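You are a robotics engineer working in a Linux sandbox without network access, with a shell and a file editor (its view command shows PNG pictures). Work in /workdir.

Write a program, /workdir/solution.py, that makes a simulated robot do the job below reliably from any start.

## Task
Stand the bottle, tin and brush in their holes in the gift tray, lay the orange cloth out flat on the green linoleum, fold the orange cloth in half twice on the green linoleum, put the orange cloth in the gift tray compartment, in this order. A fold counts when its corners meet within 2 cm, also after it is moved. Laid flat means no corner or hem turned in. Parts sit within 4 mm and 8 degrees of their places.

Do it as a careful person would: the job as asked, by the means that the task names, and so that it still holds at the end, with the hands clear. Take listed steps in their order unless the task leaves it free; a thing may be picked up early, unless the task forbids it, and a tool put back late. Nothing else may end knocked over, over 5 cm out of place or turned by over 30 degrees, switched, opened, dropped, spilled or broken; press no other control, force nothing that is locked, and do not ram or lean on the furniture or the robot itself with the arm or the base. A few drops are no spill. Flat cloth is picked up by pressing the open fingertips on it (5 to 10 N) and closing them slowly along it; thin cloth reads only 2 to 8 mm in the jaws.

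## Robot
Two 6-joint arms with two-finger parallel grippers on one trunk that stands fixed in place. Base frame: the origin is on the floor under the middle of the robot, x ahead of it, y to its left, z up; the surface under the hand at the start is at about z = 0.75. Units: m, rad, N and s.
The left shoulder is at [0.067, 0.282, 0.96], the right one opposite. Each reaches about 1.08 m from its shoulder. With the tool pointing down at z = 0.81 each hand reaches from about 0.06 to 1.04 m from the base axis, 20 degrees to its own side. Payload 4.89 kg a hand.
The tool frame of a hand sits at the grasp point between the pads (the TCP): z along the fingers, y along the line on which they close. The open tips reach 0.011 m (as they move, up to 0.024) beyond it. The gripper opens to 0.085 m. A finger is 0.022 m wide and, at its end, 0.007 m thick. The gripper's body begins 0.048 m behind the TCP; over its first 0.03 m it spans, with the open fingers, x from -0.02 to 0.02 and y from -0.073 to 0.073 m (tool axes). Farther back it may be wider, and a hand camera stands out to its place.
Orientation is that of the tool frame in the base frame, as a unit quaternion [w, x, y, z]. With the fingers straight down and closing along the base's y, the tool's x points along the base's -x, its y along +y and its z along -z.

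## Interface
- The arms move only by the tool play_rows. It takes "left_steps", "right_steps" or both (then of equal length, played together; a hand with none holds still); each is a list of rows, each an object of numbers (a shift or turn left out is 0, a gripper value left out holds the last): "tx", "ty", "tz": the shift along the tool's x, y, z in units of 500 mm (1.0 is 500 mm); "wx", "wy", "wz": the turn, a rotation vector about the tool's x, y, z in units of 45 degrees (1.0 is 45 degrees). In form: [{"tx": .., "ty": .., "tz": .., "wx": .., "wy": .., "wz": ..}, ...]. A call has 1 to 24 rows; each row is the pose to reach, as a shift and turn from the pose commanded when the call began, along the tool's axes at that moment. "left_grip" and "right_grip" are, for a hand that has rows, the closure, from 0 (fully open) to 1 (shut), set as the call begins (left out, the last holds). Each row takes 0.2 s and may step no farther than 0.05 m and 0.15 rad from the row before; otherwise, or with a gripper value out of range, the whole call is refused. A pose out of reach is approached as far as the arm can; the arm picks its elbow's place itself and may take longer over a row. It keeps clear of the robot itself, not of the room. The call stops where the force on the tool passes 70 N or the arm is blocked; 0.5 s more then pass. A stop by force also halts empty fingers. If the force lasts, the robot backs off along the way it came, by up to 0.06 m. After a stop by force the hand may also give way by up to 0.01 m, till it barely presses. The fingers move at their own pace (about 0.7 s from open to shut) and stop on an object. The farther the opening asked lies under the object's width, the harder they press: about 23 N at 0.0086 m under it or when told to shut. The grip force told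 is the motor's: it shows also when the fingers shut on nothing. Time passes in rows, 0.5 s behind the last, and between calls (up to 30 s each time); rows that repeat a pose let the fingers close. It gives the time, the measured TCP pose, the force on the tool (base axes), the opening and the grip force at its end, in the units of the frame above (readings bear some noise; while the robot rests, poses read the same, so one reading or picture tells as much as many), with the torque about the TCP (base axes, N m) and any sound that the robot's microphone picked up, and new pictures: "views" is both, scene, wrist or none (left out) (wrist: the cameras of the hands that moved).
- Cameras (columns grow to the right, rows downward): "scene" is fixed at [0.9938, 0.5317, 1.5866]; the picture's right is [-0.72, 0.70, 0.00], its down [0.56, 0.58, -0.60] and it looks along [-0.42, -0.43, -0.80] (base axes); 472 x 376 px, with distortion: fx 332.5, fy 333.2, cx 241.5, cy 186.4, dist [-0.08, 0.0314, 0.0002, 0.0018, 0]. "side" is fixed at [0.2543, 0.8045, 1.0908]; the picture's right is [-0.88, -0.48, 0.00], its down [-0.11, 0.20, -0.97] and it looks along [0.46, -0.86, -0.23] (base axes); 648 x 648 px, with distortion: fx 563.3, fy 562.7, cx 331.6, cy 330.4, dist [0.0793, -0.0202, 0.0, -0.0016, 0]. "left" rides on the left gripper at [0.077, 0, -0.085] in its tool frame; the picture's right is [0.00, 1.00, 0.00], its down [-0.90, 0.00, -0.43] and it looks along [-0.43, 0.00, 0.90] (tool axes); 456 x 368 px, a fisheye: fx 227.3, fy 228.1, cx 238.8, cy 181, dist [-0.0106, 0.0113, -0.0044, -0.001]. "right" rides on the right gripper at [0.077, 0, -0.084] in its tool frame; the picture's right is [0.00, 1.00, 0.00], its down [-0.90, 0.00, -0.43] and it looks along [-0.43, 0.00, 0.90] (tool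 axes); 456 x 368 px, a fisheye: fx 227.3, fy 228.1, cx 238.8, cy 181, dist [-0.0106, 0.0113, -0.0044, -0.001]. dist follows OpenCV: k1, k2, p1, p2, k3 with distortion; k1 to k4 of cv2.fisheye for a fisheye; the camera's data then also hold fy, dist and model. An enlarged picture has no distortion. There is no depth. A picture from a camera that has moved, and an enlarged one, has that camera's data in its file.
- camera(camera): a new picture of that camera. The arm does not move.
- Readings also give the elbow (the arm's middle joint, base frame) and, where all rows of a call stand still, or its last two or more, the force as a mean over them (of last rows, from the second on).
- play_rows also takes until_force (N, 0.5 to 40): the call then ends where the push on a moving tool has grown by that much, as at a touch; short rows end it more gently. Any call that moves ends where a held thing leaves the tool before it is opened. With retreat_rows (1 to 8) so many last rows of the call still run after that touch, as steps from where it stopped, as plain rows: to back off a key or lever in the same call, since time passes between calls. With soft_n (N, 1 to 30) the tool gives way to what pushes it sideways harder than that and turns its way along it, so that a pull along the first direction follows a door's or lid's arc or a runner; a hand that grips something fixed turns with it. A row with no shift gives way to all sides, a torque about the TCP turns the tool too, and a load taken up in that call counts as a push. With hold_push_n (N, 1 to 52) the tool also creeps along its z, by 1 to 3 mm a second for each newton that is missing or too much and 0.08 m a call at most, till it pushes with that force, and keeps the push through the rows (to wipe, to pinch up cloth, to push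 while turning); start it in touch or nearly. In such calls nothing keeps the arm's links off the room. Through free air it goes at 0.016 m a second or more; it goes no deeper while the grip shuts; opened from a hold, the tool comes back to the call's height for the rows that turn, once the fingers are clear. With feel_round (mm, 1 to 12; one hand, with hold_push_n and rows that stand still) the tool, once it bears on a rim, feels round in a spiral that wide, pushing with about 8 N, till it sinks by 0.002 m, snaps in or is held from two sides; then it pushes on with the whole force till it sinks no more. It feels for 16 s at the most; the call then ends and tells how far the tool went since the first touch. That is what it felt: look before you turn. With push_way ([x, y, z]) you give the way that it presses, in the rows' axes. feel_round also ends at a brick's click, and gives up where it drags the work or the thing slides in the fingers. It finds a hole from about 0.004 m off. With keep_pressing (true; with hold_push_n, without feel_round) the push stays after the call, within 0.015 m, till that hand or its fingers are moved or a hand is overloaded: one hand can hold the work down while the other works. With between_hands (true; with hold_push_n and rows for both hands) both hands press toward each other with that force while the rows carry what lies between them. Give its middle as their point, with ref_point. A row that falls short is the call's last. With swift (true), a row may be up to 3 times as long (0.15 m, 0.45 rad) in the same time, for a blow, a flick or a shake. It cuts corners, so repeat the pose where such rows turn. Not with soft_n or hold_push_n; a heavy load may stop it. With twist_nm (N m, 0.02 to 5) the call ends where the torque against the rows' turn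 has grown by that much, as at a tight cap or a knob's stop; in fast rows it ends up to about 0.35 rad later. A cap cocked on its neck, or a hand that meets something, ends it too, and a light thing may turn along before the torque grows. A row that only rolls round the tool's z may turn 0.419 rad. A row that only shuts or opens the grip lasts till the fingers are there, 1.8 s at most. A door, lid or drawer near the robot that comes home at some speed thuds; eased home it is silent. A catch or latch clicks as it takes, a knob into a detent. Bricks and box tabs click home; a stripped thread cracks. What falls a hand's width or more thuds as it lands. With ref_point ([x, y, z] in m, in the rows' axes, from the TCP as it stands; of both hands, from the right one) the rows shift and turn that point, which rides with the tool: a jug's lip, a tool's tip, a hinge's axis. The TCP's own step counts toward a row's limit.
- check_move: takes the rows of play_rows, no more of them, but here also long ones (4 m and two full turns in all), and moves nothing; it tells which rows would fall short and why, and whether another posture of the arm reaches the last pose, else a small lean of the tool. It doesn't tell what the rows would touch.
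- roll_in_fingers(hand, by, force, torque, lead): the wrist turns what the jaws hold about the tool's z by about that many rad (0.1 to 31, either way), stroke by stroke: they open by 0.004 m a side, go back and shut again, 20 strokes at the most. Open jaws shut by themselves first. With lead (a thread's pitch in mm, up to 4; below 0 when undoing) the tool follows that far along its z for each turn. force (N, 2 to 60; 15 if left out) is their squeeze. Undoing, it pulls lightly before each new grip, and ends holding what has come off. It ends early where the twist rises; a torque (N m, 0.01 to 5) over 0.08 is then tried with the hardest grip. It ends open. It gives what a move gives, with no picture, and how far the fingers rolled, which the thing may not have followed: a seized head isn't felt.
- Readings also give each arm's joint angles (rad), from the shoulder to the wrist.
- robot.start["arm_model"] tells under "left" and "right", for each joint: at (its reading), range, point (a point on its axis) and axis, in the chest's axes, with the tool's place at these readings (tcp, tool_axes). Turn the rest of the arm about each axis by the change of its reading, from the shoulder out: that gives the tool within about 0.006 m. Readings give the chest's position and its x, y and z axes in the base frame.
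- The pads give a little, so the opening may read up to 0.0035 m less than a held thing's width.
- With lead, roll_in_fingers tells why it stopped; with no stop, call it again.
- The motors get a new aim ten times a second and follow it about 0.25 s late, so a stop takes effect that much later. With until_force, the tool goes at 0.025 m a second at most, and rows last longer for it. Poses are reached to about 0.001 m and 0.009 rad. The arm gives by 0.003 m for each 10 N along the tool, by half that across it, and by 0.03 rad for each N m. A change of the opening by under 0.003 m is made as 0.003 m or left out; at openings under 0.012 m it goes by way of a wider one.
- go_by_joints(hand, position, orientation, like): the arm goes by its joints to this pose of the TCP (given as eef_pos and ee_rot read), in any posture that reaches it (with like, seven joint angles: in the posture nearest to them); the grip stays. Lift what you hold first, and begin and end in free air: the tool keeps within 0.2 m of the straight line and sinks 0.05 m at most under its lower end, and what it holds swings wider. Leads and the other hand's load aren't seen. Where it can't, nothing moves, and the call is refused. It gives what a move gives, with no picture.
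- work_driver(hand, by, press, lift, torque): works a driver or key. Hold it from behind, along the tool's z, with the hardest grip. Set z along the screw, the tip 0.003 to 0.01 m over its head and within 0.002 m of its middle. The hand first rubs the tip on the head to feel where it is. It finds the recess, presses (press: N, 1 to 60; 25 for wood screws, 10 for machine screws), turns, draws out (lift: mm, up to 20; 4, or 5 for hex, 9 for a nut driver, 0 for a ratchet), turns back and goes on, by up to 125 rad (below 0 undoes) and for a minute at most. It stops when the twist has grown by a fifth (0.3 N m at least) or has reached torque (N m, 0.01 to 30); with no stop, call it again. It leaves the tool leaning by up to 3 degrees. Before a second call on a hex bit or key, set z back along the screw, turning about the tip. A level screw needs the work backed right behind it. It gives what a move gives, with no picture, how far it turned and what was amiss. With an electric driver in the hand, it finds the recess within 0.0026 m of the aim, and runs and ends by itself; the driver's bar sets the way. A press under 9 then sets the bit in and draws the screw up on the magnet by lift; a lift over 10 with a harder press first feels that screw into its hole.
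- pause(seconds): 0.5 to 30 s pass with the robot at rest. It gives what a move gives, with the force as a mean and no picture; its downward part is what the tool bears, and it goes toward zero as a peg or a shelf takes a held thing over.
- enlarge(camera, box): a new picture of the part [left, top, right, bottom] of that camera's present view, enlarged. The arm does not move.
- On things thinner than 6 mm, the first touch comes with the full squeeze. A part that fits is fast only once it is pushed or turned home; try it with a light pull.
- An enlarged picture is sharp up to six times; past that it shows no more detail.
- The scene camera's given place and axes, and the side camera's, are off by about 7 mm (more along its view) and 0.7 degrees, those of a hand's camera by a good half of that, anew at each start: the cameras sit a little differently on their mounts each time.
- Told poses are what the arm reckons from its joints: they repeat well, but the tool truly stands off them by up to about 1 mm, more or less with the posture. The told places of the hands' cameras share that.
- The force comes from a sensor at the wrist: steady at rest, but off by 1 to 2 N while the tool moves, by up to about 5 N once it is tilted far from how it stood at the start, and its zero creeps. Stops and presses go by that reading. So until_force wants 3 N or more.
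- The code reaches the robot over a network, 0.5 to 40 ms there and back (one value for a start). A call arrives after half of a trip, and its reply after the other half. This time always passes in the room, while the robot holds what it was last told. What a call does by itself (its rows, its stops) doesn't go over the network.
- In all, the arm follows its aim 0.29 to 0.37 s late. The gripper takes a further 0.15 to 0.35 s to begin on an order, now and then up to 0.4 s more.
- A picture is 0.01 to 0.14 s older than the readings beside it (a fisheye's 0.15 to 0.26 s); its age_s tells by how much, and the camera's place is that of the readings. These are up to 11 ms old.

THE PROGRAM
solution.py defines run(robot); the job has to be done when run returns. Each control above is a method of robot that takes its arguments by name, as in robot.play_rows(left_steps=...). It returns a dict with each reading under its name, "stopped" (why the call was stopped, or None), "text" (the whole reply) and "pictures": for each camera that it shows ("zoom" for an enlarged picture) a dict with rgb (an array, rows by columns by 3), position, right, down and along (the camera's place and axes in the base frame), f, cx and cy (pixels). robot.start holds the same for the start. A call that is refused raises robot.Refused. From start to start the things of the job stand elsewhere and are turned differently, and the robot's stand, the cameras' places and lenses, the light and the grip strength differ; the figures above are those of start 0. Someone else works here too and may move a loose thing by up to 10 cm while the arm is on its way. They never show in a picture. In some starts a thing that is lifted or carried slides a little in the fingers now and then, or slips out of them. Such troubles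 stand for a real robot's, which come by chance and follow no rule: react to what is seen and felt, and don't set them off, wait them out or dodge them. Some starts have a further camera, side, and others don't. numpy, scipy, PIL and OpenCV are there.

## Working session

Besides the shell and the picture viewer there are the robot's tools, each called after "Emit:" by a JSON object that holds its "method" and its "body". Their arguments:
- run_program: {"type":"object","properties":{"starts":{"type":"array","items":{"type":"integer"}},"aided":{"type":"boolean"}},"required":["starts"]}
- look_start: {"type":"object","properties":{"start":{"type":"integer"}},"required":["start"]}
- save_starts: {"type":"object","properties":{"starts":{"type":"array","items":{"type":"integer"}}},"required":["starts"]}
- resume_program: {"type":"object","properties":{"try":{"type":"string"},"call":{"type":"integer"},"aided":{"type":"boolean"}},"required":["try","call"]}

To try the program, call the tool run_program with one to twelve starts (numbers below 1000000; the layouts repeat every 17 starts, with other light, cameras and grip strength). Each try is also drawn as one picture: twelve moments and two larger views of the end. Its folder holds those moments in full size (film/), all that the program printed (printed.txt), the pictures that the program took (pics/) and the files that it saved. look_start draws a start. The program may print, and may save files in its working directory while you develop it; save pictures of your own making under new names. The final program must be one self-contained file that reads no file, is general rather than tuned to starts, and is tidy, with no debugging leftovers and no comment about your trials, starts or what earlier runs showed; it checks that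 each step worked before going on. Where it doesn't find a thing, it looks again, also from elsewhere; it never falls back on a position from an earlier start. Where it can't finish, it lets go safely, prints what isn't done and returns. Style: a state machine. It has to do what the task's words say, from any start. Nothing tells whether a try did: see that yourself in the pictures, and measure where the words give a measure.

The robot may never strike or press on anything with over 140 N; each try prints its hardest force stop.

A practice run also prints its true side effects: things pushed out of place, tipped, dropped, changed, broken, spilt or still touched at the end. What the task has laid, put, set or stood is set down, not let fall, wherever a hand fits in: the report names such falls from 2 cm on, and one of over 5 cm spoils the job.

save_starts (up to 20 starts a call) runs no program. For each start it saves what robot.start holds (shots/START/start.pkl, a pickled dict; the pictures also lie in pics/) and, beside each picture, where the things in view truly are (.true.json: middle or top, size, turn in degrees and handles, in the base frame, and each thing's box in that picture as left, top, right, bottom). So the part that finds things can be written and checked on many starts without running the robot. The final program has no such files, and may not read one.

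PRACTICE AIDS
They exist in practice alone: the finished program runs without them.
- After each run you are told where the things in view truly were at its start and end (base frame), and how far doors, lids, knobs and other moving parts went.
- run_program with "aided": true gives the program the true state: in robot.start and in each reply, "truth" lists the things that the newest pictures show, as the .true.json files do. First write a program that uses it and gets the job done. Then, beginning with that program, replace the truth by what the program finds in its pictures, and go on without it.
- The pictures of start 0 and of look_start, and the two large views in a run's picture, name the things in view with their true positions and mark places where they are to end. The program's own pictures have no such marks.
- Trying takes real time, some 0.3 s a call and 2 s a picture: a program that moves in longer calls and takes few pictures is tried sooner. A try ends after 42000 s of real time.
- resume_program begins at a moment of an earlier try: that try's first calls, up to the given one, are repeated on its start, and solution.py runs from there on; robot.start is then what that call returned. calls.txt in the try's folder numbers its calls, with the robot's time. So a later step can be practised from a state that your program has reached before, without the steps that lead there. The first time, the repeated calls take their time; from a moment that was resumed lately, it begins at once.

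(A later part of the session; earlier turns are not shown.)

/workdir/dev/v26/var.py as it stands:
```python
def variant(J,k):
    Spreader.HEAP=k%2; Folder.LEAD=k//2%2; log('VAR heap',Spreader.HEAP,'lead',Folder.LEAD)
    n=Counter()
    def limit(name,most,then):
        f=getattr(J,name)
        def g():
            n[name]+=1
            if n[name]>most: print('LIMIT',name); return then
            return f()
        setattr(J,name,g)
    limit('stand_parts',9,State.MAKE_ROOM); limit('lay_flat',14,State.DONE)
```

```bash
cd /workdir/dev; cat fold.py job.py
```

```text
# ---------------------------------------------------------------- folding the cloth and putting it away

OVERHANG, DIP, SPLAY = 0.026, 0.35, 1.2
SLACK = 0.007  # Cloth that lies loose is this much shorter than cloth that is drawn out.
LANDING_DIPS = (0.65, 0.8, 0.98)
HALF_DIAGONAL = CLOTH / np.sqrt(8)


def scooping(hand):
    """How a hand comes in from the side, along the table's edge."""
    return facing(way(-SIDE[hand] * SPLAY), DIP, -SIDE[hand])


def flip(hand, start, end, dip):
    """The way of a hand's finger tips through a fold; it turns over with its corner and lands at this dip."""
    halfway = leaned(tool(SIDE[hand] * np.pi / 2), (0, -SIDE[hand]), 1.1)
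    landed = facing(way(np.pi + SIDE[hand] * SPLAY), dip, SIDE[hand])
    turns = Slerp([0, 0.5, 1], Rotation.from_matrix([scooping(hand), halfway, landed]))
    arc = ((0, 0, 0), (0.1, 0.25, 0.1), (0.25, 0.58, 0.25), (0.5, 0.82, 0.5), (0.75, 0.62, 0.75), (0.9, 0.3, 0.9), (1, 0, 1))
    return [(at(start + (end - start) * t, TABLE + 0.016 + 0.004 * t + rise * norm(end - start) / 2), turns(turned).as_matrix())
            for t, rise, turned in arc]


def swept(path):
    """The room that the shut gripper takes up along such a way, and as it is drawn out at the end."""
    tips, rot = path[-1]
    path = path + [(tips - at(unit(rot[:2, 2]), 0) * 0.036, rot)]
    return np.vstack([placed(gripper_balls(0.015), *by_tips(*leg)) for leg in path])


class Folder:
    """Takes the cloth by its faces where it is slid over the table's edge, which leaves no pleats in it."""

    def __init__(self, cloth):
        self.cloth, self.bench, self.arms = cloth, cloth.bench, cloth.arms
        self.open_way = None

    def needed_room(self):
        """The room beside the cloth's place that laying out and folding take up, as balls."""
        points, _ = rim((CLOTH / 2, CLOTH / 2), self.cloth.place, 0.02)
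        start = np.array([self.bench.edge - 0.014, self.cloth.place[1] - CLOTH / 2 + 0.022])
        balls = swept(flip("right", start, start + AHEAD * (CLOTH - 0.02), LANDING_DIPS[-1])) + (0, 0, 0, 0.008)
        return np.vstack([np.c_[points, np.tile((TABLE + 0.12, 0.1), (len(points), 1))], balls[balls[:, 2] < TABLE + 0.15]])

    def _to_edge(self, sheet, side):
        """Slides the cloth until the side from this corner to the one before it overhangs the table's edge evenly.

        Gives the view of it there, and its length from each hand's corner to the far end.
        """
        edge, quad = self.bench.edge, np.roll(sheet.quad, -side, 0)
        lengths = dict.fromkeys(HANDS, CLOTH)
        for _ in range(6):
            if quad[:, 0].min() > edge + 0.004:
                lengths = dict(right=norm(quad[0] - quad[1]) + SLACK, left=norm(quad[3] - quad[2]) + SLACK)
            for hand, near, far in (("right", 0, 1), ("left", 3, 2)):
                quad[near] = quad[far] + unit(quad[near] - quad[far]) * lengths[hand]
            if np.abs(edge - quad[[0, 3], 0] - OVERHANG).max() < 0.004 and abs(quad[:, 1].mean() - self.cloth.place[1]) < 0.015:
                return sheet, lengths
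            turn = wrap(np.pi / 2 - heading(quad[3] - quad[0]))
            goal = np.array([edge + np.mean(list(lengths.values())) / 2 - OVERHANG + 0.04 * (abs(turn) > 0.3), self.cloth.place[1]])
            self.cloth.glide(quad.mean(0), goal, turn)
            area, sheet = sheet.area, self.cloth.view("left", goal, 0.18)
            if abs(sheet.area / area - 1) > 0.15:
                raise Trouble("the cloth has not slid as a whole")
            quad = sheet.quad.copy()
        raise Trouble("the cloth does not come to lie at the table's edge")

    def _under(self, rots, tips, opening, **step):
        """The poses with the tip of each hand's lower finger at its point."""
        for hand, rot in rots.items():
            step[hand] = (tips[hand] - rot[:, 2] * tip_reach(opening) + rot[:, 1] * np.sign(rot[2, 1]) * opening / 2, rot)
        return step

    def _scoop_ends(self, places):
        """Comes in from both sides under the overhanging hem and takes its ends by their faces."""
        rots = {h: scooping(h) for h in HANDS}

        def under(back, out, z, opening, **step):
            x = self.bench.edge - 0.011 * np.sin(SPLAY) - out
            tips = {h: np.array([x, places[h], TABLE + z]) - at(unit(rots[h][:2, 2]), 0) * back for h in HANDS}
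            return self._under(rots, tips, opening, **step)

        self.bench.travel(0.058, **under(0.05, 0.003, 0.06, 0.058))
        self.bench.move(under(0.05, 0.003, -0.028, 0.058))
        self.bench.move(under(0, 0.003, -0.028, 0.058, step=0.02))
        self.cloth.holding = list(HANDS)
        self.arms.go(under(0, 0.004, -0.004, 0.016, step=0.005), opening=0.016)
        self.arms.go(under(0, 0.004, 0, 0), rest=2, opening=0)
        self.cloth.check_hold()

    def _flips(self, starts, ends):
        """The stops of both hands through a fold, landing as flat as there is room."""
        paths = [max((flip(h, starts[h], ends[h], dip) for dip in LANDING_DIPS),
                     key=lambda path: min(0.008, clearance(swept(path), self.bench.things))) for h in HANDS]
        return [dict(zip(HANDS, legs)) for legs in zip(*paths)]

    def _drift(self, hand, corner):
        """How far the corner that a hand is making for has been dragged."""
        out = np.array([1, SIDE[hand]])
        try:
            sheet = self.cloth.read(self.bench.eyes.wide(hand), corner - 0.02 * out, 0.06)
        except NotSeen:
            return np.zeros(2)
        return np.clip(sheet.corner_near(corner, out) - corner, -0.035, 0.02)

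    def fold(self, sheet, side):
        """Lays the corners of one side, from this corner to the one before it, on those of the opposite side."""
        arms, edge = self.arms, self.bench.edge
        sheet, lengths = self._to_edge(sheet, side)
        far = dict(left=sheet.quad[2], right=sheet.quad[1])
        brink = sheet.line[np.abs(sheet.line[:, 0] - edge - 0.014) < 0.008, 1]
        hems = {h: np.median(brink[SIDE[h] * (brink - sheet.middle[1]) > 0]) for h in HANDS}
        self._scoop_ends({h: hems[h] - SIDE[h] * 0.022 for h in HANDS})
        starts, ends = {h: arms.tips(h)[:2] - (0, SIDE[h] * 0.001) for h in HANDS}, {}
        for hand, start in starts.items():
            axis = unit(far[hand] - (edge + 0.014, hems[hand]))
            ends[hand] = start + axis * (2 * (far[hand] - start) @ axis - lengths[hand])
        self.cloth.carry(*self._flips(starts, ends)[:5], step=0.025)
        ends = {h: ends[h] + self._drift(h, far[h]) for h in HANDS}
        stretch = max(0, norm(ends["left"] - ends["right"]) - norm(starts["left"] - starts["right"]))
        ends = {h: ends[h] - (0, SIDE[h] * stretch / 2) for h in HANDS}
        self.cloth.carry(*self._flips(starts, ends)[5:], step=0.025)
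        self.cloth.release({h: -0.036 * unit(arms.rot(h)[:2, 2]) for h in HANDS})
        self.cloth.seen_at = (far["left"] + far["right"]) / 2 - AHEAD * CLOTH / 4
        self.open_way = np.pi / 4

    def corner_to_edge(self, sheet):
        """Slides the folded cloth until its four loose corners point over the table's edge; gives its pose there."""
        y = max(0.05, self.bench.lino[1] + 0.05)
        for _ in range(4):
            middle = sheet.quad.mean(0)
            aim = self.open_way + np.mean([wrap(heading(xy - middle) - self.open_way, np.pi / 2) for xy in sheet.quad])
            turn, self.open_way = wrap(np.pi - aim), np.pi
            if abs(turn) < 0.12:
                goal = np.array([self.bench.edge + HALF_DIAGONAL - 0.045, y])
                self.cloth.glide(middle, goal, turn, 0.05)
                return Pose(goal, np.pi / 4)
            goal = np.array([self.bench.edge + HALF_DIAGONAL + 0.012, y])
            self.cloth.glide(middle, goal, turn * 1.03, 0.05)
            sheet = self.cloth.view("left", goal, 0.14)
            if not sheet.is_folded(CLOTH / 2, CLOTH / 2):
                raise Trouble("the folded cloth has not slid as a whole")
        raise Trouble("the folded cloth does not turn")

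    def scoop_corner(self, y):
        """Takes the overhanging corner by its faces with the right hand, lifting it on the lower finger."""
        rots = dict(right=facing(AHEAD, DIP, 1))
        under = lambda out, z, opening, **step: self._under(
            rots, dict(right=np.array([self.bench.edge - out, y, TABLE + z])), opening, **step)
        self.bench.travel(FULL_OPENING, **under(0.056, 0.06, FULL_OPENING), **self.cloth.idle("right"))
        self.bench.move(under(0.066, -0.05, FULL_OPENING), under(0.008, -0.05, FULL_OPENING, step=0.02),
                        under(0.009, -0.012, FULL_OPENING, step=0.02))
        self.cloth.holding = ["right"]
        for opening, out, z in ((0.05, 0.007, -0.008), (0.02, 0.007, -0.004), (0, 0.004, 0)):
            self.arms.go(under(out, z, opening), rest=2, opening=opening)
        self.cloth.check_hold()

    def way_in(self, things, depth=0.037):
        """The roomiest way of laying the cloth, held at this depth by a corner, along a diagonal of the compartment:
        the room, the way from that corner inward, the hand's orientation and the path of its finger tips."""
        tray, length, ways = things["tray"], 2 * HALF_DIAGONAL - depth, []
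        around = {name: pose for name, pose in things.items() if name not in ("tray", "stack")}
        for inward in way(tray.yaw + np.pi / 4 + np.arange(4) * np.pi / 2).T:
            end = tray.world(COMPARTMENT[0]) + inward * (0.008 - HALF_DIAGONAL + depth)
            path = [at(end + inward * ahead, TRAY_FLOOR + z) for ahead, z in (
                (length + 0.02, length + 0.04), (length - 0.02, length - 0.005), (length * 0.4, length * 0.5), (0, 0.016))]
            for dip in (0.88, 1.05, 1.2) * bool(inward[0] > -0.4):
                rot = facing(inward, dip, 1)
                room = min(self.bench.room("right", *by_tips(point, rot), 0.015, around)
                           for point in (*path, path[-1] + at(-depth * inward, 0.016)))
                ways.append((min(room, 0.012) + 0.002 * inward[0] - 0.01 * dip, len(ways), room, inward, rot, path))
        return max(ways)[2:]

    def lay_in(self):
        """Hangs the folded cloth from its corner and lays it down in the compartment."""
        arms = self.arms
        _, inward, rot, path = self.way_in(self.bench.things)
        start, level = arms.tips("right"), facing(AHEAD, 0.88, 1)
        legs = ((start + UP * 0.02, arms.rot("right")), (start + (0.05, 0, 0.11), level),
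                (at(start + (0.12, 0, 0), path[0][2]), level), (path[0], rot))
        self.cloth.carry(*[dict(right=leg) for leg in legs], step=0.03, rest=3)
        self.cloth.carry(*[dict(right=(point, rot)) for point in path[1:]], step=0.025)
        self.cloth.release(dict(right=-0.039 * inward), 0.016)
        self.cloth.seen_at = self.bench.things["tray"].world(COMPARTMENT[0])


# ---------------------------------------------------------------- the job

class State(Enum):
    """The steps of the job: what each has to bring about, and how often it may be entered."""
    SURVEY = ("finding the things", 3)
    SET_UPRIGHT = ("standing a fallen part up", 12)
    STAND_PARTS = ("standing the parts in their holes", 30)
    MAKE_ROOM = ("clearing the linoleum", 8)
    LAY_FLAT = ("laying the cloth out flat", 45)
    FOLD_ONCE = ("the first fold", 10)
    FOLD_TWICE = ("the second fold", 6)
    STOW = ("putting the cloth in the compartment", 5)
    TIDY_UP = ("putting the tray back and checking it", 8)
    DONE = ("done", 0)


class Job:
    """Each state's method does a step, checks it and gives the next state; after trouble the hands let go and the
    state is entered again."""

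    def __init__(self, robot):
        self.robot, self.bench = robot, Bench(robot)
        self.tray, self.cloth = Tray(self.bench), Cloth(self.bench)
        self.spreader, self.folder = Spreader(self.cloth), Folder(self.cloth)
        self.sheet, self.stowed = None, False

    def run(self):
        state, visits = State.SURVEY, Counter()
        while state is not State.DONE and visits[state] < state.value[1]:
            visits[state] += 1
            try:
                state = getattr(self, state.name.lower())()
            except Exception as trouble:
                print(f"Trouble with {state.value[0]}: {trouble}.")
                self.let_go()
        self.withdraw()
        if state is not State.DONE:
            steps = list(State)
            print("Not done: " + ", ".join(step.value[0] for step in steps[steps.index(state):-1]) + ".")

    def let_go(self):
        self.sheet = None
        for action in (self.tray.let_go, self.cloth.let_go, self.raise_hands):
            try:
                action()
            except Exception as trouble:
                print(f"Trouble with letting go: {trouble}.")

    def raise_hands(self):
        arms = self.bench.arms
        for hand in HANDS:
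            if arms.pos(hand)[2] < TABLE + 0.12 and not self.tray.grasp:
                arms.grip([hand], min(arms.opening(hand) + 0.016, FULL_OPENING))
                if arms.pos(hand)[2] < TABLE + 0.03 and arms.rot(hand)[2, 2] > -0.5:
                    arms.go({hand: (arms.pos(hand) - at(unit(arms.rot(hand)[:2, 2]), 0) * 0.05, None)})
                self.bench.lift_off([hand], TABLE + 0.14 - arms.pos(hand)[2])
            if arms.spare_reach(hand, arms.pos(hand), arms.rot(hand)) < 0.01:
                arms.go({hand: (arms.pos(hand) + at(arms.homeward(hand, arms.pos(hand)) * 0.05, 0.01), None)})

    def withdraw(self):
        try:
            if self.bench.lino is not None:
                self.bench.travel(**{h: self.bench.parked(h) for h in HANDS})
        except (Trouble, self.robot.Refused) as trouble:
            print(f"Trouble with withdrawing: {trouble}.")

    def view_cloth(self):
        """The newest view of the cloth, if nothing has touched it since; else a new one, with all of it on the table."""
        sheet, self.sheet = self.sheet or self.cloth.look(), None
        if sheet.line[:, 0].min() < self.bench.edge + 0.002:
            self.cloth.shove(sheet, AHEAD * 0.06)
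            sheet = self.cloth.look()
        return sheet

    def survey(self):
        self.bench.find_lino()
        self.bench.survey()
        self.bench.find_edge()
        return State.STAND_PARTS

    def set_upright(self):
        name = self.tray.next_part()
        if self.tray.measure(name).fall:
            self.tray.turn_over(name)
        return State.STAND_PARTS

    def stand_parts(self):
        tray, name = self.tray, self.tray.next_part()
        if name is None:
            return State.TIDY_UP if self.stowed else State.MAKE_ROOM
        tray.find(name)
        short = lambda pose: tray.lack_of_reach(pose, [middle for middle, _ in HOLES.values()])
        if short(self.bench.things["tray"]) > 0.008 and tray.free_shift(short).any():
            tray.slide(tray.free_shift(short))
            tray.find(name)
        pose = tray.measure(name)
        if pose.fall:
            return State.SET_UPRIGHT
        if pose.base > TRAY_FLOOR:
            tray.take_out(name)
            return State.STAND_PARTS
        tray.take(name)
        tray.set_in()
        if not tray.stands(name):
            raise Trouble(f"the {name} does not stand in its hole")
        return State.STAND_PARTS

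    def make_room(self):
        tray, needed = self.tray, self.folder.needed_room()
        fault = lambda pose: max(0, -clearance(needed, tray.solids(pose))) + 0.3 * tray.lack_of_reach(pose, [COMPARTMENT[0]])
        tray.find()
        for _ in range(2):
            shift = tray.free_shift(fault)
            if fault(self.bench.things["tray"]) > 0.005 and norm(shift) > 0.015:
                tray.slide(shift)
        return State.LAY_FLAT

    def lay_flat(self):
        sheet = self.view_cloth()
        if self.spreader.lies_flat(sheet):
            self.sheet = sheet
            return State.FOLD_ONCE
        self.spreader.improve(sheet)
        return State.LAY_FLAT

    def fold_once(self):
        sheet = self.view_cloth()
        if not sheet.is_flat(0.014):
            return State.LAY_FLAT
        if self.spreader.creased_near:
            self.spreader.turn_creases_away(sheet)
            return State.FOLD_ONCE
        self.folder.fold(sheet, 0)
        self.sheet = self.cloth.look()
        return State.FOLD_TWICE

    def fold_twice(self):
        sheet = self.view_cloth()
        if not sheet.is_folded(CLOTH, CLOTH / 2):
            self.sheet = sheet
            return State.LAY_FLAT
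        self.folder.fold(sheet, 3 if sheet.sides[0] < sheet.sides[1] else 0)
        self.sheet = self.cloth.look()
        return State.STOW

    def stow(self):
        sheet, things = self.view_cloth(), self.bench.things
        if not sheet.is_folded(CLOTH / 2, CLOTH / 2):
            return State.MAKE_ROOM
        if self.cloth.on_tray(sheet):
            return State.TIDY_UP
        things["stack"] = self.folder.corner_to_edge(sheet)
        try:
            self.bring_back(lambda pose: max(0, 0.006 - self.folder.way_in(dict(things, **self.tray.solids(pose)))[0]))
        finally:
            stack = things.pop("stack")
        self.folder.scoop_corner(stack.xy[1])
        self.folder.lay_in()
        return State.TIDY_UP

    def bring_back(self, fault):
        """Slides the tray back to where it stood, or as near to that as its pose there has no fault."""
        tray = self.tray
        tray.find()
        for _ in range(2):
            home = self.bench.things["tray"].xy - tray.shifted
            shift = tray.free_shift(lambda pose: 0.3 * norm(pose.xy - home) + fault(pose))
            if norm(shift) > 0.025:
                tray.slide(shift)

    def tidy_up(self):
        things, middle, size = self.bench.things, *COMPARTMENT
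        self.bring_back(lambda pose: 0)
        try:
            sheet = self.cloth.view("right", things["tray"].world(middle), 0.15, TRAY_FLOOR + 0.008)
        except NotSeen:
            return State.STOW
        self.stowed = sheet.is_folded(CLOTH / 2, CLOTH / 2, 0.015) and self.cloth.on_tray(sheet)
        if not self.stowed:
            return State.STOW
        if outside(things["tray"].local(sheet.line), size, middle).max() > -0.002:
            self.cloth.glide(sheet.middle, things["tray"].world(middle), opening=0.05, level=TRAY_FLOOR)
            return State.TIDY_UP
        return State.DONE if all(self.tray.stands(name) for name in PARTS) else State.STAND_PARTS


def run(robot):
    Job(robot).run()
```

Emit:
{"method": "run_program", "body": {"starts": [63,64,66,67,71,74], "aided": true}}

```text
start 63: the program ran to its end; ended at 371 s after 247 calls; force stops 0; side effects: none; picture: runs/032_start63/film.png
truly, at the start (base frame, m): oak gift tray middle [0.87, -0.138, 0.765], turned -101.0 degrees; oil bottle middle [0.653, -0.317, 0.794], turned -25.0 degrees; beeswax tin middle [0.659, -0.147, 0.765], turned -86.0 degrees; wax brush middle [0.657, -0.219, 0.77], turned -157.0 degrees; orange cloth middle [0.84, 0.368, 0.769], its own corners [[0.75, 0.315, 0.751], [0.842, 0.351, 0.751], [0.905, 0.47, 0.751], [0.821, 0.31, 0.777]], 21% lying open; green linoleum top [0.79, 0.07, 0.75], turned -90.0 degrees; gift tray compartment top [0.902, -0.144, 0.755], turned -101.0 degrees; walnut finial middle [0.77, -0.53, 0.993], turned -90.0 degrees
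truly, at the end (base frame, m): oak gift tray middle [0.836, -0.232, 0.765], turned -101.0 degrees; oil bottle middle [0.753, -0.143, 0.802], turned -26.0 degrees; beeswax tin middle [0.74, -0.203, 0.783], turned 31.0 degrees; wax brush middle [0.725, -0.275, 0.782], turned -102.0 degrees; orange cloth middle [0.748, 0.123, 0.752], its own corners [[0.627, -0.03, 0.751], [0.879, 0.013, 0.751], [0.868, 0.272, 0.751], [0.608, 0.241, 0.756]], 96% lying open; green linoleum top [0.79, 0.07, 0.75], turned -90.0 degrees; gift tray compartment top [0.869, -0.238, 0.755], turned -101.0 degrees; walnut finial middle [0.77, -0.53, 0.993], turned -90.0 degrees; chair spindle middle [0.77, -0.56, 0.904], turned -90.0 degrees; crest rail middle [0.77, -0.59, 0.968], turned -90.0 degrees; chair spindle middle [0.77, -0.59, 0.904], turned -90.0 degrees; doll chair middle [0.72, -0.59, 0.871], turned -90.0 degrees
!LIMIT lay_flat lo0.96 top14 z(1,1,1,6) pair(262,262) all(386,386)

start 64: the program ran to its end; ended at 373 s after 249 calls; force stops 0; side effects: none; picture: runs/032_start64/film.png
truly, at the start (base frame, m): oak gift tray middle [0.794, -0.244, 0.765], turned -91.0 degrees; oil bottle middle [0.757, -0.438, 0.794], turned -146.0 degrees; beeswax tin middle [0.574, -0.132, 0.765], turned -35.0 degrees; wax brush middle [0.591, -0.288, 0.77], turned 44.0 degrees; orange cloth middle [0.684, 0.36, 0.768], its own corners [[0.574, 0.337, 0.754], [0.667, 0.346, 0.751], [0.762, 0.458, 0.751], [0.678, 0.297, 0.763]], 24% lying open; green linoleum top [0.74, 0.07, 0.75], turned -90.0 degrees; gift tray compartment top [0.827, -0.245, 0.755], turned -91.0 degrees; walnut finial middle [0.72, -0.53, 0.993], turned -90.0 degrees; chair spindle middle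 [0.72, -0.56, 0.904], turned -90.0 degrees; crest rail middle [0.72, -0.59, 0.968], turned -90.0 degrees; chair spindle middle [0.72, -0.59, 0.904], turned -90.0 degrees; chair spindle middle [0.72, -0.62, 0.904], turned -90.0 degrees; walnut finial middle [0.72, -0.65, 0.993], turned -90.0 degrees; doll chair middle [0.67, -0.59, 0.871], turned -90.0 degrees; scrap tray middle [0.91, -0.42, 0.765], turned -90.0 degrees
truly, at the end (base frame, m): oak gift tray middle [0.794, -0.244, 0.765], turned -91.0 degrees; oil bottle middle [0.695, -0.173, 0.802], turned -95.0 degrees; beeswax tin middle [0.694, -0.235, 0.783], turned 35.0 degrees; wax brush middle [0.691, -0.308, 0.782], turned 89.0 degrees; orange cloth middle [0.704, 0.149, 0.757], its own corners [[0.618, 0.038, 0.773], [0.697, 0.196, 0.767], [0.707, 0.328, 0.755], [0.557, 0.134, 0.756]], 56% lying open; green linoleum top [0.74, 0.07, 0.75], turned -90.0 degrees; gift tray compartment top [0.827, -0.245, 0.755], turned -91.0 degrees; walnut finial middle [0.72, -0.53, 0.993], turned -90.0 degrees; chair spindle middle [0.72, -0.56, 0.904], turned -90.0 degrees; crest rail middle [0.72, -0.59, 0.968], turned -90.0 degrees; chair spindle middle [0.72, -0.59, 0.904], turned -90.0 degrees; doll chair middle [0.67, -0.59, 0.871], turned -90.0 degrees
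!the right hand fell short of its place. !LIMIT lay_flat lo0.56 top31 z(23,17,5,6) pair(133,132) all(304,303)

start 66: the program ran to its end; ended at 394 s after 262 calls; force stops 0; side effects: none; picture: runs/032_start66/film.png
truly, at the start (base frame, m): oak gift tray middle [0.887, -0.164, 0.765], turned -60.0 degrees; oil bottle middle [0.66, -0.454, 0.794], turned -52.0 degrees; beeswax tin middle [0.635, -0.208, 0.765], turned -97.0 degrees; wax brush middle [0.614, -0.313, 0.77], turned -85.0 degrees; orange cloth middle [0.774, 0.293, 0.765], its own corners [[0.708, 0.229, 0.751], [0.761, 0.281, 0.751], [0.811, 0.406, 0.751], [0.807, 0.226, 0.751]], 27% lying open; green linoleum top [0.79, 0.02, 0.75], turned -90.0 degrees; gift tray compartment top [0.915, -0.147, 0.755], turned -60.0 degrees; walnut finial middle [0.77, -0.58, 0.993], turned -90.0 degrees; chair spindle middle [0.77, -0.61, 0.904], turned -90.0 degrees; crest rail middle [0.77, -0.64, 0.968], turned -90.0 degrees; chair spindle middle [0.77, -0.64, 0.904], turned -90.0 degrees; doll chair middle [0.72, -0.64, 0.871], turned -90.0 degrees
truly, at the end (base frame, m): oak gift tray middle [0.904, -0.253, 0.765], turned -60.0 degrees; oil bottle middle [0.78, -0.242, 0.802], turned -55.0 degrees; beeswax tin middle [0.811, -0.296, 0.783], turned -134.0 degrees; wax brush middle [0.847, -0.36, 0.782], turned -60.0 degrees; orange cloth middle [0.762, 0.063, 0.752], its own corners [[0.904, -0.073, 0.751], [0.865, 0.185, 0.751], [0.625, 0.201, 0.761], [0.641, -0.061, 0.768]], 96% lying open; green linoleum top [0.79, 0.02, 0.75], turned -90.0 degrees; gift tray compartment top [0.932, -0.237, 0.755], turned -60.0 degrees; walnut finial middle [0.77, -0.58, 0.993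], turned -90.0 degrees; chair spindle middle [0.77, -0.61, 0.904], turned -90.0 degrees; crest rail middle [0.77, -0.64, 0.968], turned -90.0 degrees; chair spindle middle [0.77, -0.64, 0.904], turned -90.0 degrees; doll chair middle [0.72, -0.64, 0.871], turned -90.0 degrees
!LIMIT lay_flat lo0.96 top18 z(1,1,11,18) pair(263,262) all(391,391)

start 67: the program ran to its end; ended at 433 s after 272 calls; force stops 0; side effects: none; picture: runs/032_start67/film.png
truly, at the start (base frame, m): oak gift tray middle [0.876, -0.303, 0.765], turned -119.0 degrees; oil bottle middle [0.71, -0.539, 0.794], turned 59.0 degrees; beeswax tin middle [0.632, -0.383, 0.765], turned 108.0 degrees; wax brush middle [0.623, -0.468, 0.77], turned -114.0 degrees; orange cloth middle [0.72, 0.198, 0.765], its own corners [[0.634, 0.138, 0.751], [0.703, 0.182, 0.751], [0.788, 0.298, 0.751], [0.792, 0.135, 0.751]], 25% lying open; green linoleum top [0.74, -0.08, 0.75], turned -90.0 degrees; gift tray compartment top [0.905, -0.319, 0.755], turned -119.0 degrees; walnut finial middle [0.72, -0.68, 0.993], turned -90.0 degrees; chair spindle middle [0.72, -0.71, 0.904], turned -90.0 degrees; crest rail middle [0.72, -0.74, 0.968], turned -90.0 degrees
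truly, at the end (base frame, m): oak gift tray middle [0.95, -0.358, 0.765], turned -125.0 degrees; oil bottle middle [0.906, -0.243, 0.802], turned 56.0 degrees; beeswax tin middle [0.871, -0.294, 0.783], turned 93.0 degrees; wax brush middle [0.83, -0.355, 0.782], turned -125.0 degrees; orange cloth middle [0.702, -0.043, 0.752], its own corners [[0.562, -0.182, 0.756], [0.836, -0.177, 0.751], [0.842, 0.096, 0.755], [0.573, 0.086, 0.767]], 96% lying open; green linoleum top [0.74, -0.08, 0.75], turned -90.0 degrees; gift tray compartment top [0.977, -0.377, 0.755], turned -125.0 degrees; walnut finial middle [0.72, -0.68, 0.993], turned -90.0 degrees; chair spindle middle [0.72, -0.71, 0.904], turned -90.0 degrees; crest rail middle [0.72, -0.74, 0.968], turned -90.0 degrees; chair spindle middle [0.72, -0.74, 0.904], turned -90.0 degrees; doll chair middle [0.67, -0.74, 0.871], turned -90.0 degrees
!the cloth is not in the fingers. !LIMIT lay_flat lo0.96 top17 z(6,1,5,17) pair(273,273) all(395,395)

start 71: the program ran to its end; ended at 418 s after 268 calls; force stops 0; side effects: none; picture: runs/032_start71/film.png
truly, at the start (base frame, m): oak gift tray middle [0.831, -0.155, 0.765], turned 76.0 degrees; oil bottle middle [0.584, -0.274, 0.794], turned -34.0 degrees; beeswax tin middle [0.6, -0.101, 0.765], turned -102.0 degrees; wax brush middle [0.573, -0.195, 0.77], turned 106.0 degrees; orange cloth middle [0.765, 0.367, 0.769], its own corners [[0.683, 0.302, 0.751], [0.753, 0.35, 0.751], [0.79, 0.477, 0.751], [0.797, 0.303, 0.751]], 22% lying open; green linoleum top [0.74, 0.12, 0.75], turned -90.0 degrees; gift tray compartment top [0.799, -0.147, 0.755], turned 76.0 degrees; walnut finial middle [0.72, -0.48, 0.993], turned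 -90.0 degrees; chair spindle middle [0.72, -0.51, 0.904], turned -90.0 degrees; crest rail middle [0.72, -0.54, 0.968], turned -90.0 degrees; chair spindle middle [0.72, -0.54, 0.904], turned -90.0 degrees; doll chair middle [0.67, -0.54, 0.871], turned -90.0 degrees
truly, at the end (base frame, m): oak gift tray middle [0.785, -0.162, 0.765], turned 74.0 degrees; oil bottle middle [0.863, -0.256, 0.802], turned 15.0 degrees; beeswax tin middle [0.879, -0.198, 0.783], turned -70.0 degrees; wax brush middle [0.9, -0.127, 0.782], turned -105.0 degrees; orange cloth middle [0.734, 0.226, 0.756], its own corners [[0.573, 0.231, 0.761], [0.734, 0.379, 0.751], [0.913, 0.244, 0.761], [0.689, 0.091, 0.751]], 64% lying open; green linoleum top [0.74, 0.12, 0.75], turned -90.0 degrees; gift tray compartment top [0.753, -0.152, 0.755], turned 74.0 degrees; chair spindle middle [0.72, -0.51, 0.904], turned -90.0 degrees; crest rail middle [0.72, -0.54, 0.968], turned -90.0 degrees; chair spindle middle [0.72, -0.54, 0.904], turned -90.0 degrees; doll chair middle [0.67, -0.54, 0.871], turned -90.0 degrees
!LIMIT lay_flat lo0.64 top30 z(11,1,11,1) pair(224,224) all(340,340)

start 74: the program ran to its end; ended at 370 s after 245 calls; force stops 0; side effects: none; picture: runs/032_start74/film.png
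truly, at the start (base frame, m): oak gift tray middle [0.881, -0.116, 0.765], turned -87.0 degrees; oil bottle middle [0.622, -0.321, 0.794], turned -168.0 degrees; beeswax tin middle [0.667, -0.159, 0.765], turned 9.0 degrees; wax brush middle [0.598, -0.24, 0.77], turned 80.0 degrees; orange cloth middle [0.73, 0.358, 0.766], its own corners [[0.649, 0.317, 0.751], [0.72, 0.345, 0.751], [0.816, 0.448, 0.751], [0.727, 0.291, 0.765]], 22% lying open; green linoleum top [0.74, 0.12, 0.75], turned -90.0 degrees; gift tray compartment top [0.914, -0.114, 0.755], turned -87.0 degrees; walnut finial middle [0.72, -0.48, 0.993], turned -90.0 degrees; crest rail middle [0.72, -0.54, 0.968], turned -90.0 degrees; chair spindle middle [0.72, -0.51, 0.904], turned -90.0 degrees; chair spindle middle [0.72, -0.54, 0.904], turned -90.0 degrees; doll chair middle [0.67, -0.54, 0.871], turned -90.0 degrees; walnut finial middle [0.72, -0.6, 0.993], turned -90.0 degrees; chair spindle middle [0.72, -0.57, 0.904], turned -90.0 degrees
truly, at the end (base frame, m): oak gift tray middle [0.86, -0.161, 0.765], turned -89.0 degrees; oil bottle middle [0.758, -0.093, 0.802], turned -135.0 degrees; beeswax tin middle [0.759, -0.155, 0.783], turned 77.0 degrees; wax brush middle [0.761, -0.228, 0.782], turned -89.0 degrees; orange cloth middle [0.73, 0.21, 0.757], its own corners [[0.678, 0.091, 0.759], [0.567, 0.167, 0.751], [0.726, 0.388, 0.753], [0.879, 0.166, 0.764]], 69% lying open; green linoleum top [0.74, 0.12, 0.75], turned -90.0 degrees; gift tray compartment top [0.893, -0.16, 0.755], turned -89.0 degrees; walnut finial middle [0.72, -0.48, 0.993], turned -90.0 degrees; chair spindle middle [0.72, -0.51, 0.904], turned -90.0 degrees; crest rail middle [0.72, -0.54, 0.968],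 turned -90.0 degrees; chair spindle middle [0.72, -0.54, 0.904], turned -90.0 degrees; doll chair middle [0.67, -0.54, 0.871], turned -90.0 degrees
!the brush has been moved. !there is no room to pinch the cloth. !LIMIT lay_flat lo0.69 top36 z(9,1,3,14) pair(270,270) all(312,312)
```

```bash
cd /workdir/dev; cat clothvis.py spy.py var.py cl.sh
```

```text
# ---------------------------------------------------------------- seeing the cloth

Hold = namedtuple("Hold", "xy inward flaw")


def fit_line(points):
    middle = points.mean(0)
    direction = np.linalg.svd(points - middle, full_matrices=False)[2][0]
    return middle, direction * np.sign(direction @ (points[-1] - points[0]))


def cloth_mask(plan, pic, lino, tray):
    """The largest orange patch of a plan; on the linoleum a paler tint will do than over the wooden tray."""
    red, yellow, bright = np.moveaxis(plan.redraw(tints(pic["rgb"])) - pic["lino"], -1, 0)
    on_lino = outside(plan.xy, (LINO, LINO), lino) < -0.004
    oak = np.minimum(*(outside(tray.local(plan.crossings(z)), TRAY_HALF) for z in (TABLE, TRAY_TOP))) < 0.008
    least = np.where(oak, np.where(bright > -0.05, 0.88, 1.25), np.where(on_lino, 0.62, 0.88))
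    warm = (red + yellow > least) & (yellow > 0.15) & plan.seen
    labels, count = ndimage.label(ndimage.binary_opening(warm))
    orange = ndimage.sum((red > 0.62) & (yellow > 0.45) & (bright > -0.35), labels, np.arange(count + 1))
    orange[0] = 0
    disc = cv2.getStructuringElement(cv2.MORPH_ELLIPSE, (2 * int(0.006 / plan.cell) + 1,) * 2)
    mask = cv2.morphologyEx((labels == np.argmax(orange)).astype(np.uint8), cv2.MORPH_CLOSE, disc)
    return ndimage.binary_fill_holes(mask) & (orange.max() * plan.cell ** 2 > 0.002)


class Corner:
    """A place where the cloth's outline turns sharply; its hems are the two ways along the outline."""

    def __init__(self, sheet, index):
        self.index, runs = index, [sheet.straight_run(index, sense) for sense in (1, -1)]
        (a, u), (b, v) = [fit_line(sheet.stretch(index, sense * 3, sense * min(run, 34))) for sense, run in zip((1, -1), runs)]
        tip = a + u * np.linalg.lstsq(np.c_[u, -v], b - a, rcond=None)[0][0]
        self.blunt = float(np.linalg.norm(sheet.line - tip, axis=1).min())
        self.xy = tip if self.blunt < 0.004 else sheet.line[index]
        self.hems, self.inward, self.run = (u, v), unit(u + v), min(runs) / 1000
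        self.angle = float(np.arccos(np.clip(u @ v, -1, 1)))
        patch = self.xy + lattice([(0.003, 0.03)] * 2, 0.002) @ np.array([u, v])
        self.shading = float(np.std(sheet.plan.sample(sheet.bright, patch)))
        self.flaw = (abs(self.angle - np.pi / 2) / 0.25 + max(0, self.blunt - 0.002) / 0.0015
                     + self.shading / 0.08 + max(0, 0.05 - self.run) / 0.02)


class Sheet:
    """The cloth as a picture shows it: its outline in steps of a millimetre, with the cloth on its left, and the
    quadrangle nearest to that, with its sides, what is cut off its corners and how far the outline bulges from it."""

    def __init__(self, pic, centre, half, z, lino, tray):
        self.plan = plan = Plan(pic, centre, half, z)
        self.mask = cloth_mask(plan, pic, lino, tray)
        self.area = float(self.mask.sum()) * plan.cell ** 2
        if not self.area:
            raise NotSeen("the cloth is not in the picture")
        self.bright = plan.redraw(tints(pic["rgb"], 1.5)[..., 2])
        border = max(cv2.findContours(self.mask.astype(np.uint8), cv2.RETR_EXTERNAL, cv2.CHAIN_APPROX_NONE)[0], key=len)
        line = ndimage.gaussian_filter1d(plan.place(border[:, 0]), 1.0, axis=0, mode="wrap")
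        if np.sum(line[:, 0] * np.roll(line[:, 1], -1) - line[:, 1] * np.roll(line[:, 0], -1)) < 0:
            line = line[::-1]
        line = np.vstack([line, line[:1]])
        run = np.r_[0, np.cumsum(np.linalg.norm(np.diff(line, axis=0), axis=1))]
        self.line = np.stack([np.interp(np.arange(0, run[-1], 0.001), run, line[:, k]) for k in (0, 1)], -1)
        self.middle = plan.xy[self.mask].mean(0)
        self.hidden = plan.sample(ndimage.minimum_filter(plan.seen, 9, mode="constant"), self.line) < 0.5
        ahead, behind = np.roll(self.line, -12, 0) - self.line, self.line - np.roll(self.line, 12, 0)
        turn = np.arctan2(behind[:, 0] * ahead[:, 1] - behind[:, 1] * ahead[:, 0], np.sum(ahead * behind, 1))
        sharp = (turn > 0.6) & (turn == ndimage.maximum_filter1d(turn, 21, mode="wrap")) & ~self.hidden
        self.corners = [Corner(self, int(i)) for i in np.flatnonzero(sharp)]
        self.quad = self._quad()
        sides = np.roll(self.quad, -1, 0) - self.quad
        self.sides = np.linalg.norm(sides, axis=1)
        self.cuts = np.array([np.linalg.norm(self.line - xy, axis=1).min() for xy in self.quad])
        self.bulge = np.abs(np.min([(self.line - xy) @ across(unit(side)) for xy, side in zip(self.quad, sides)], 0)).max()

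    def stretch(self, index, first, last):
        """A piece of the outline, counted from index."""
        return self.line[(index + np.arange(first, last, np.sign(last - first))) % len(self.line)]

    def straight_run(self, index, sense):
        """For how many millimetres from index on the outline stays near a straight chord."""
        best = 8
        for count in range(12, min(300, len(self.line) // 2), 4):
            part = self.stretch(index, 3 * sense, count * sense)
            if np.abs((part - part[0]) @ across(unit(part[-1] - part[0]))).max() > 0.002 + count * 2.7e-5:
                break
            best = count
        return best

    def _quad(self):
        """Where the sides of a four-sided outline would meet, against the clock from the near right corner."""
        box = cv2.boxPoints(cv2.minAreaRect(self.line.astype(np.float32) * 1000)) / 1000
        box = box[np.argsort([heading(p - box.mean(0)) for p in box])]
        corners = []
        for k, point in enumerate(box):
            ways, offsets = [unit(box[(k + sense) % 4] - point) for sense in (1, -1)], []
            for u, v in (ways, ways[::-1]):
                along, deep = (self.line - point) @ u, (self.line - point) @ v
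                near = deep[(0.018 < along) & (along < 0.07) & (deep < 0.04)]
                offsets.append(v * (np.median(near) if len(near) else 0.04))
            corners.append(point + sum(offsets))
        return np.array(corners)

    def is_open(self):
        """Whether the cloth lies as a square, though a corner or hem may be turned in."""
        return self.area > 0.84 * CLOTH ** 2 and self.sides.min() > CLOTH - 0.04 and self.sides.max() < CLOTH + 0.012

    def is_flat(self, play):
        """Whether no corner or hem is turned in; the play allows for creases, which shorten the cloth a little."""
        return (self.is_open() and self.area > (0.945 - 4 * play) * CLOTH ** 2 and self.sides.min() > CLOTH - 0.011 - play
                and max(self.cuts.max(), self.bulge) < 0.0065 + play / 2 and not self.hidden.any())

    def is_folded(self, length, width, play=0.0):
        """Whether the outline is that of a rectangle whose layers cover one another."""
        sides = np.sort(self.sides)
        fits = lambda two, size: size - 0.018 - play < two[0] and two[1] < size + 0.009 + play
        return fits(sides[:2], width) and fits(sides[2:], length) and self.area > 0.86 * (length - play) * (width - play)

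    def corner_near(self, xy, out):
        """The place of a corner near xy whose hems run along x and y and face the ways that the signs of out give."""
        along = np.roll(self.line, -4, 0) - np.roll(self.line, 4, 0)
        outward, corner = -across(along.T).T / 0.008 * out, np.array(xy)
        for reach in (0.08, 0.045):
            near = ~self.hidden & (np.linalg.norm(self.line - corner, axis=1) < reach)
            for axis in (0, 1):
                hem = self.line[near & (outward[:, axis] > 0.88), axis]
                if len(hem) > 12:
                    corner[axis] = np.median(hem)
        return corner

    def holds(self):
        """Places at which to take hold: the corners and, as a last choice, other outermost points of the outline."""
        holds = [Hold(c.xy, c.inward, min(c.flaw, 5)) for c in self.corners]
        hull = cv2.convexHull(self.line.astype(np.float32) * 1000)
        for index in range(0, len(self.line), 25):
            xy, along = fit_line(self.stretch(index, -14, 15))
            outermost = cv2.pointPolygonTest(hull, tuple(xy * 1000), True) < 6
            if outermost and not self.hidden[index] and all(norm(xy - hold.xy) > 0.02 for hold in holds):
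                holds.append(Hold(self.line[index], across(along), 7))
        return holds

    def hems(self):
        """Hems that lie out between two clean corners, the best first; of each the corner to the left comes first."""
        hems = []
        for left in self.corners:
            for right in self.corners:
                span = left.xy - right.xy
                facing = min(max(u @ unit(span) for u in right.hems), max(-u @ unit(span) for u in left.hems))
                doubt = max(left.flaw, right.flaw) + (CLOTH - norm(span)) / 0.02
                if CLOTH - 0.05 < norm(span) < CLOTH + 0.015 and span[1] > 0.6 * norm(span) and facing > 0.9 and doubt < 4:
                    hems.append((doubt - 5 * (left.xy + right.xy)[0], len(hems), left, right))
        return [hem[2:] for hem in sorted(hems)]

import pickle, traceback
np.set_printoptions(precision=3,suppress=True,linewidth=200)
_n=[0]; _log=open('log.txt','w')
def keep(tag,**d):
    _n[0]+=1; pickle.dump(d,open('d%03d_%s.pkl'%(_n[0],tag),'wb'))
def log(*a): _log.write(' '.join(map(str,a))+'\n'); _log.flush()
_N={'tray':'oak gift tray','bottle':'oil bottle','tin':'beeswax tin','brush':'wax brush','scrap':'scrap tray','chair':'doll chair'}
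_mm=lambda v:'('+','.join('%d'%round(x*1000) for x in v)+')'
class Spy:
    def __init__(s,J):
        global fit_edges,locate,print
        s.J=J; s.B=B=J.bench; s.A=A=B.arms; s.TR={t['name']:t for t in J.robot.start.get('truth',[])}; s.tag='x'; s.calls=0; s.out=[]
        oc=A.call
        def call(name,**a):
            s.calls+=1; r=oc(name,**a)
            for t in r.get('truth') or []: s.TR[t['name']]=t
            if name=='play_rows':
                hs=[h for h in HANDS if h+'_steps' in a]
                log('    c%d %.1f'%(s.calls,r['time']),len(a[hs[0]+'_steps']),{k:(round(v,2) if isinstance(v,float) else v) for k,v in a.items() if 'steps' not in k},*['%s %s F%s w%.1f'%(h[0],A.tips(h).round(4),A.force(h).round(1),A.opening(h)*1000) for h in hs],r.get('stopped') or '',r['text'].split('\n')[0][:200] if 'feel_round' in a else '')
                if 'until_force' in a and a['until_force']==3: s.side()
            return r
        A.call=call
        for f in('wide','close'):
            def w(*a,_f=getattr(B.eyes,f),_k=f):
                s.calls+=0; p=_f(*a); keep(s.tag+'_'+_k+a[0][0],pic=p,truth=list(s.TR.values()),args=a,lino=B.lino,state={h:(A.pos(h),A.rot(h),A.opening(h)) for h in HANDS}); return p
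            setattr(B.eyes,f,w)
        fe,lo,pr=fit_edges,locate,print
        def err(n,p):
            t=s.TR.get(_N.get(n))
            return '%s %.0fdeg'%(_mm(p.xy-t['centre'][:2]),np.degrees(wrap(p.yaw-np.radians(t['yaw']),np.pi))) if t else p.xy
        def fit_edges(n,*a):
            p,q=fe(n,*a); log('   fit',n,'#%d %.2f'%(_n[0],q),err(n,p)); return p,q
        def locate(n,*a,**k):
            p,q=lo(n,*a,**k); log('   loc',n,'#%d %.2f'%(_n[0],q),err(n,p)); return p,q
        def print(*a):
            import sys
            e=sys.exc_info()[1]
            if e is not None and not isinstance(e,Trouble): log(traceback.format_exc()); s.out.append('EXC')
            text=' '.join(map(str,a)); log('!',text,'#%d'%_n[0]); s.out.append('!'+text.split(': ',1)[-1][-50:])
        s.print=pr
        ov=J.cloth.view
        def view(*a,**k):
            sh=ov(*a,**k); log('V #%d'%_n[0],s.cloth(),'a%.3f'%(sh.area/CLOTH**2),'s'+_mm(sh.sides),'c'+_mm(sh.cuts),'b%.0f'%(sh.bulge*1000),'hid' if sh.hidden.any() else ''); return sh
        J.cloth.view=view
        s.trace(J,*[x.name.lower() for x in State][:-1]); s.trace(J.tray,'measure','turn_over','take_out','take','set_in','stands','slide')
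        s.trace(J.spreader,'_draw_out','_lay_roughly','_lay_by_hem','_smooth'); s.trace(J.cloth,'glide','let_go','_fetch')
        s.trace(J.folder,'fold','_scoop_ends','scoop_corner','lay_in')
        od=J.folder._drift
        def drift(h,xy):
            s.tag='drift'; r=od(h,xy); t=s.TR.get('orange cloth'); c=np.array(t['own_corners'] if t else [[0,0,0]]); c=c[c[:,2]<.78]
            log('D #%d'%_n[0],h[0],_mm(r),'true',*[_mm(p[:2]-xy) for p in c if norm(p[:2]-xy)<.06]); return r
        J.folder._drift=drift
        on=J.cloth.nip
        def nip(holds,*a):
            on(holds,*a); t=s.TR.get('orange cloth')
            near=lambda xy:min((round(norm(np.array(c[:2])-xy)*1000),i) for i,c in enumerate(t['own_corners'])) if t else ''
            log('N',*['%s%s f%.1f %s w%.1f'%(h[0],_mm(x.xy),x.flaw,near(x.xy),A.opening(h)*1000) for h,x in holds.items()])
        J.cloth.nip=nip
    def cloth(s):
        t=s.TR.get('orange cloth')
        if not t: return ''
        c=np.array(t['own_corners']); d=np.linalg.norm(c[:,None]-c,axis=2); h=np.linalg.norm((c[:,None]-c)[...,:2],axis=2)
        pair=min((max(d[0,1],d[2,3]),max(h[0,1],h[2,3])),(max(d[0,3],d[1,2]),max(h[0,3],h[1,2])))
        return 'lo%.2f top%d z%s pair%s all%s'%(t['lies_open'],round((t['top_z']-.75)*1000),_mm(c[:,2]-.75),_mm(pair),_mm((d.max(),h.max())))
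    def side(s):
        if 'side' in s.J.robot.start['pictures']:
            r=s.A.call('camera',camera='side'); keep(s.tag+'_side',pic=r['pictures']['side'],truth=r.get('truth'))
    def trace(s,obj,*names):
        for n in names:
            def w(*a,_f=getattr(obj,n),_k=n,**k):
                log('>',_k,*[x if isinstance(x,str) else _mm(x) for x in a if isinstance(x,str) or isinstance(x,np.ndarray) and x.ndim==1],'#%d c%d t%.0f'%(_n[0],s.calls,s.A.last['time'])); s.tag=_k.strip('_').replace('_','')
                r=_f(*a,**k)
                if _k in('_scoop_ends','scoop_corner'): s.side()
                if _k in('stands',): log('=',r,{q:s.TR.get(_N[a[0]],{}).get(q) for q in('foot_top_z','tilt')})
                return r
            setattr(obj,n,w)
def run(robot):
    J=Job(robot); J.spy=S=Spy(J); k=int(abs(robot.start['left_eef_pos'][0])*1e4)
    variant(J,k)
    try: J.run()
    except Exception: log(traceback.format_exc()); S.out.append(traceback.format_exc()[-200:])
    log('END',S.A.last['time'],S.cloth()); S.print(' '.join(S.out)[-300:],S.cloth())

def variant(J,k):
    n=Counter()
    def limit(name,most,then):
        f=getattr(J,name)
        def g():
            n[name]+=1
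            if n[name]>most: print('LIMIT',name); return then
            return f()
        setattr(J,name,g)
    limit('stand_parts',14,State.MAKE_ROOM); limit('lay_flat',12,State.DONE)
#!/bin/bash
# cl.sh RUN start: compact cloth log
awk '/^> lay_flat/{p=1} p' /workdir/runs/$1_start$2/log.txt | grep -E '^(V|N|!|>)' | grep -vE '^> (lay_flat|fold_once|fold_twice|_scoop_ends)' | sed -E 's/^> _?([a-z_]+).*(c[0-9]+) t[0-9]+/>\1 \2/; s/ pair\([0-9,]+\) all\([0-9]{3},[0-9]+\)//; s/Trouble with [^:]*: //' | awk '{ if ($0 ~ /^V/) printf "\n%s", $0; else printf " %s", $0 } END {print ""}'
```

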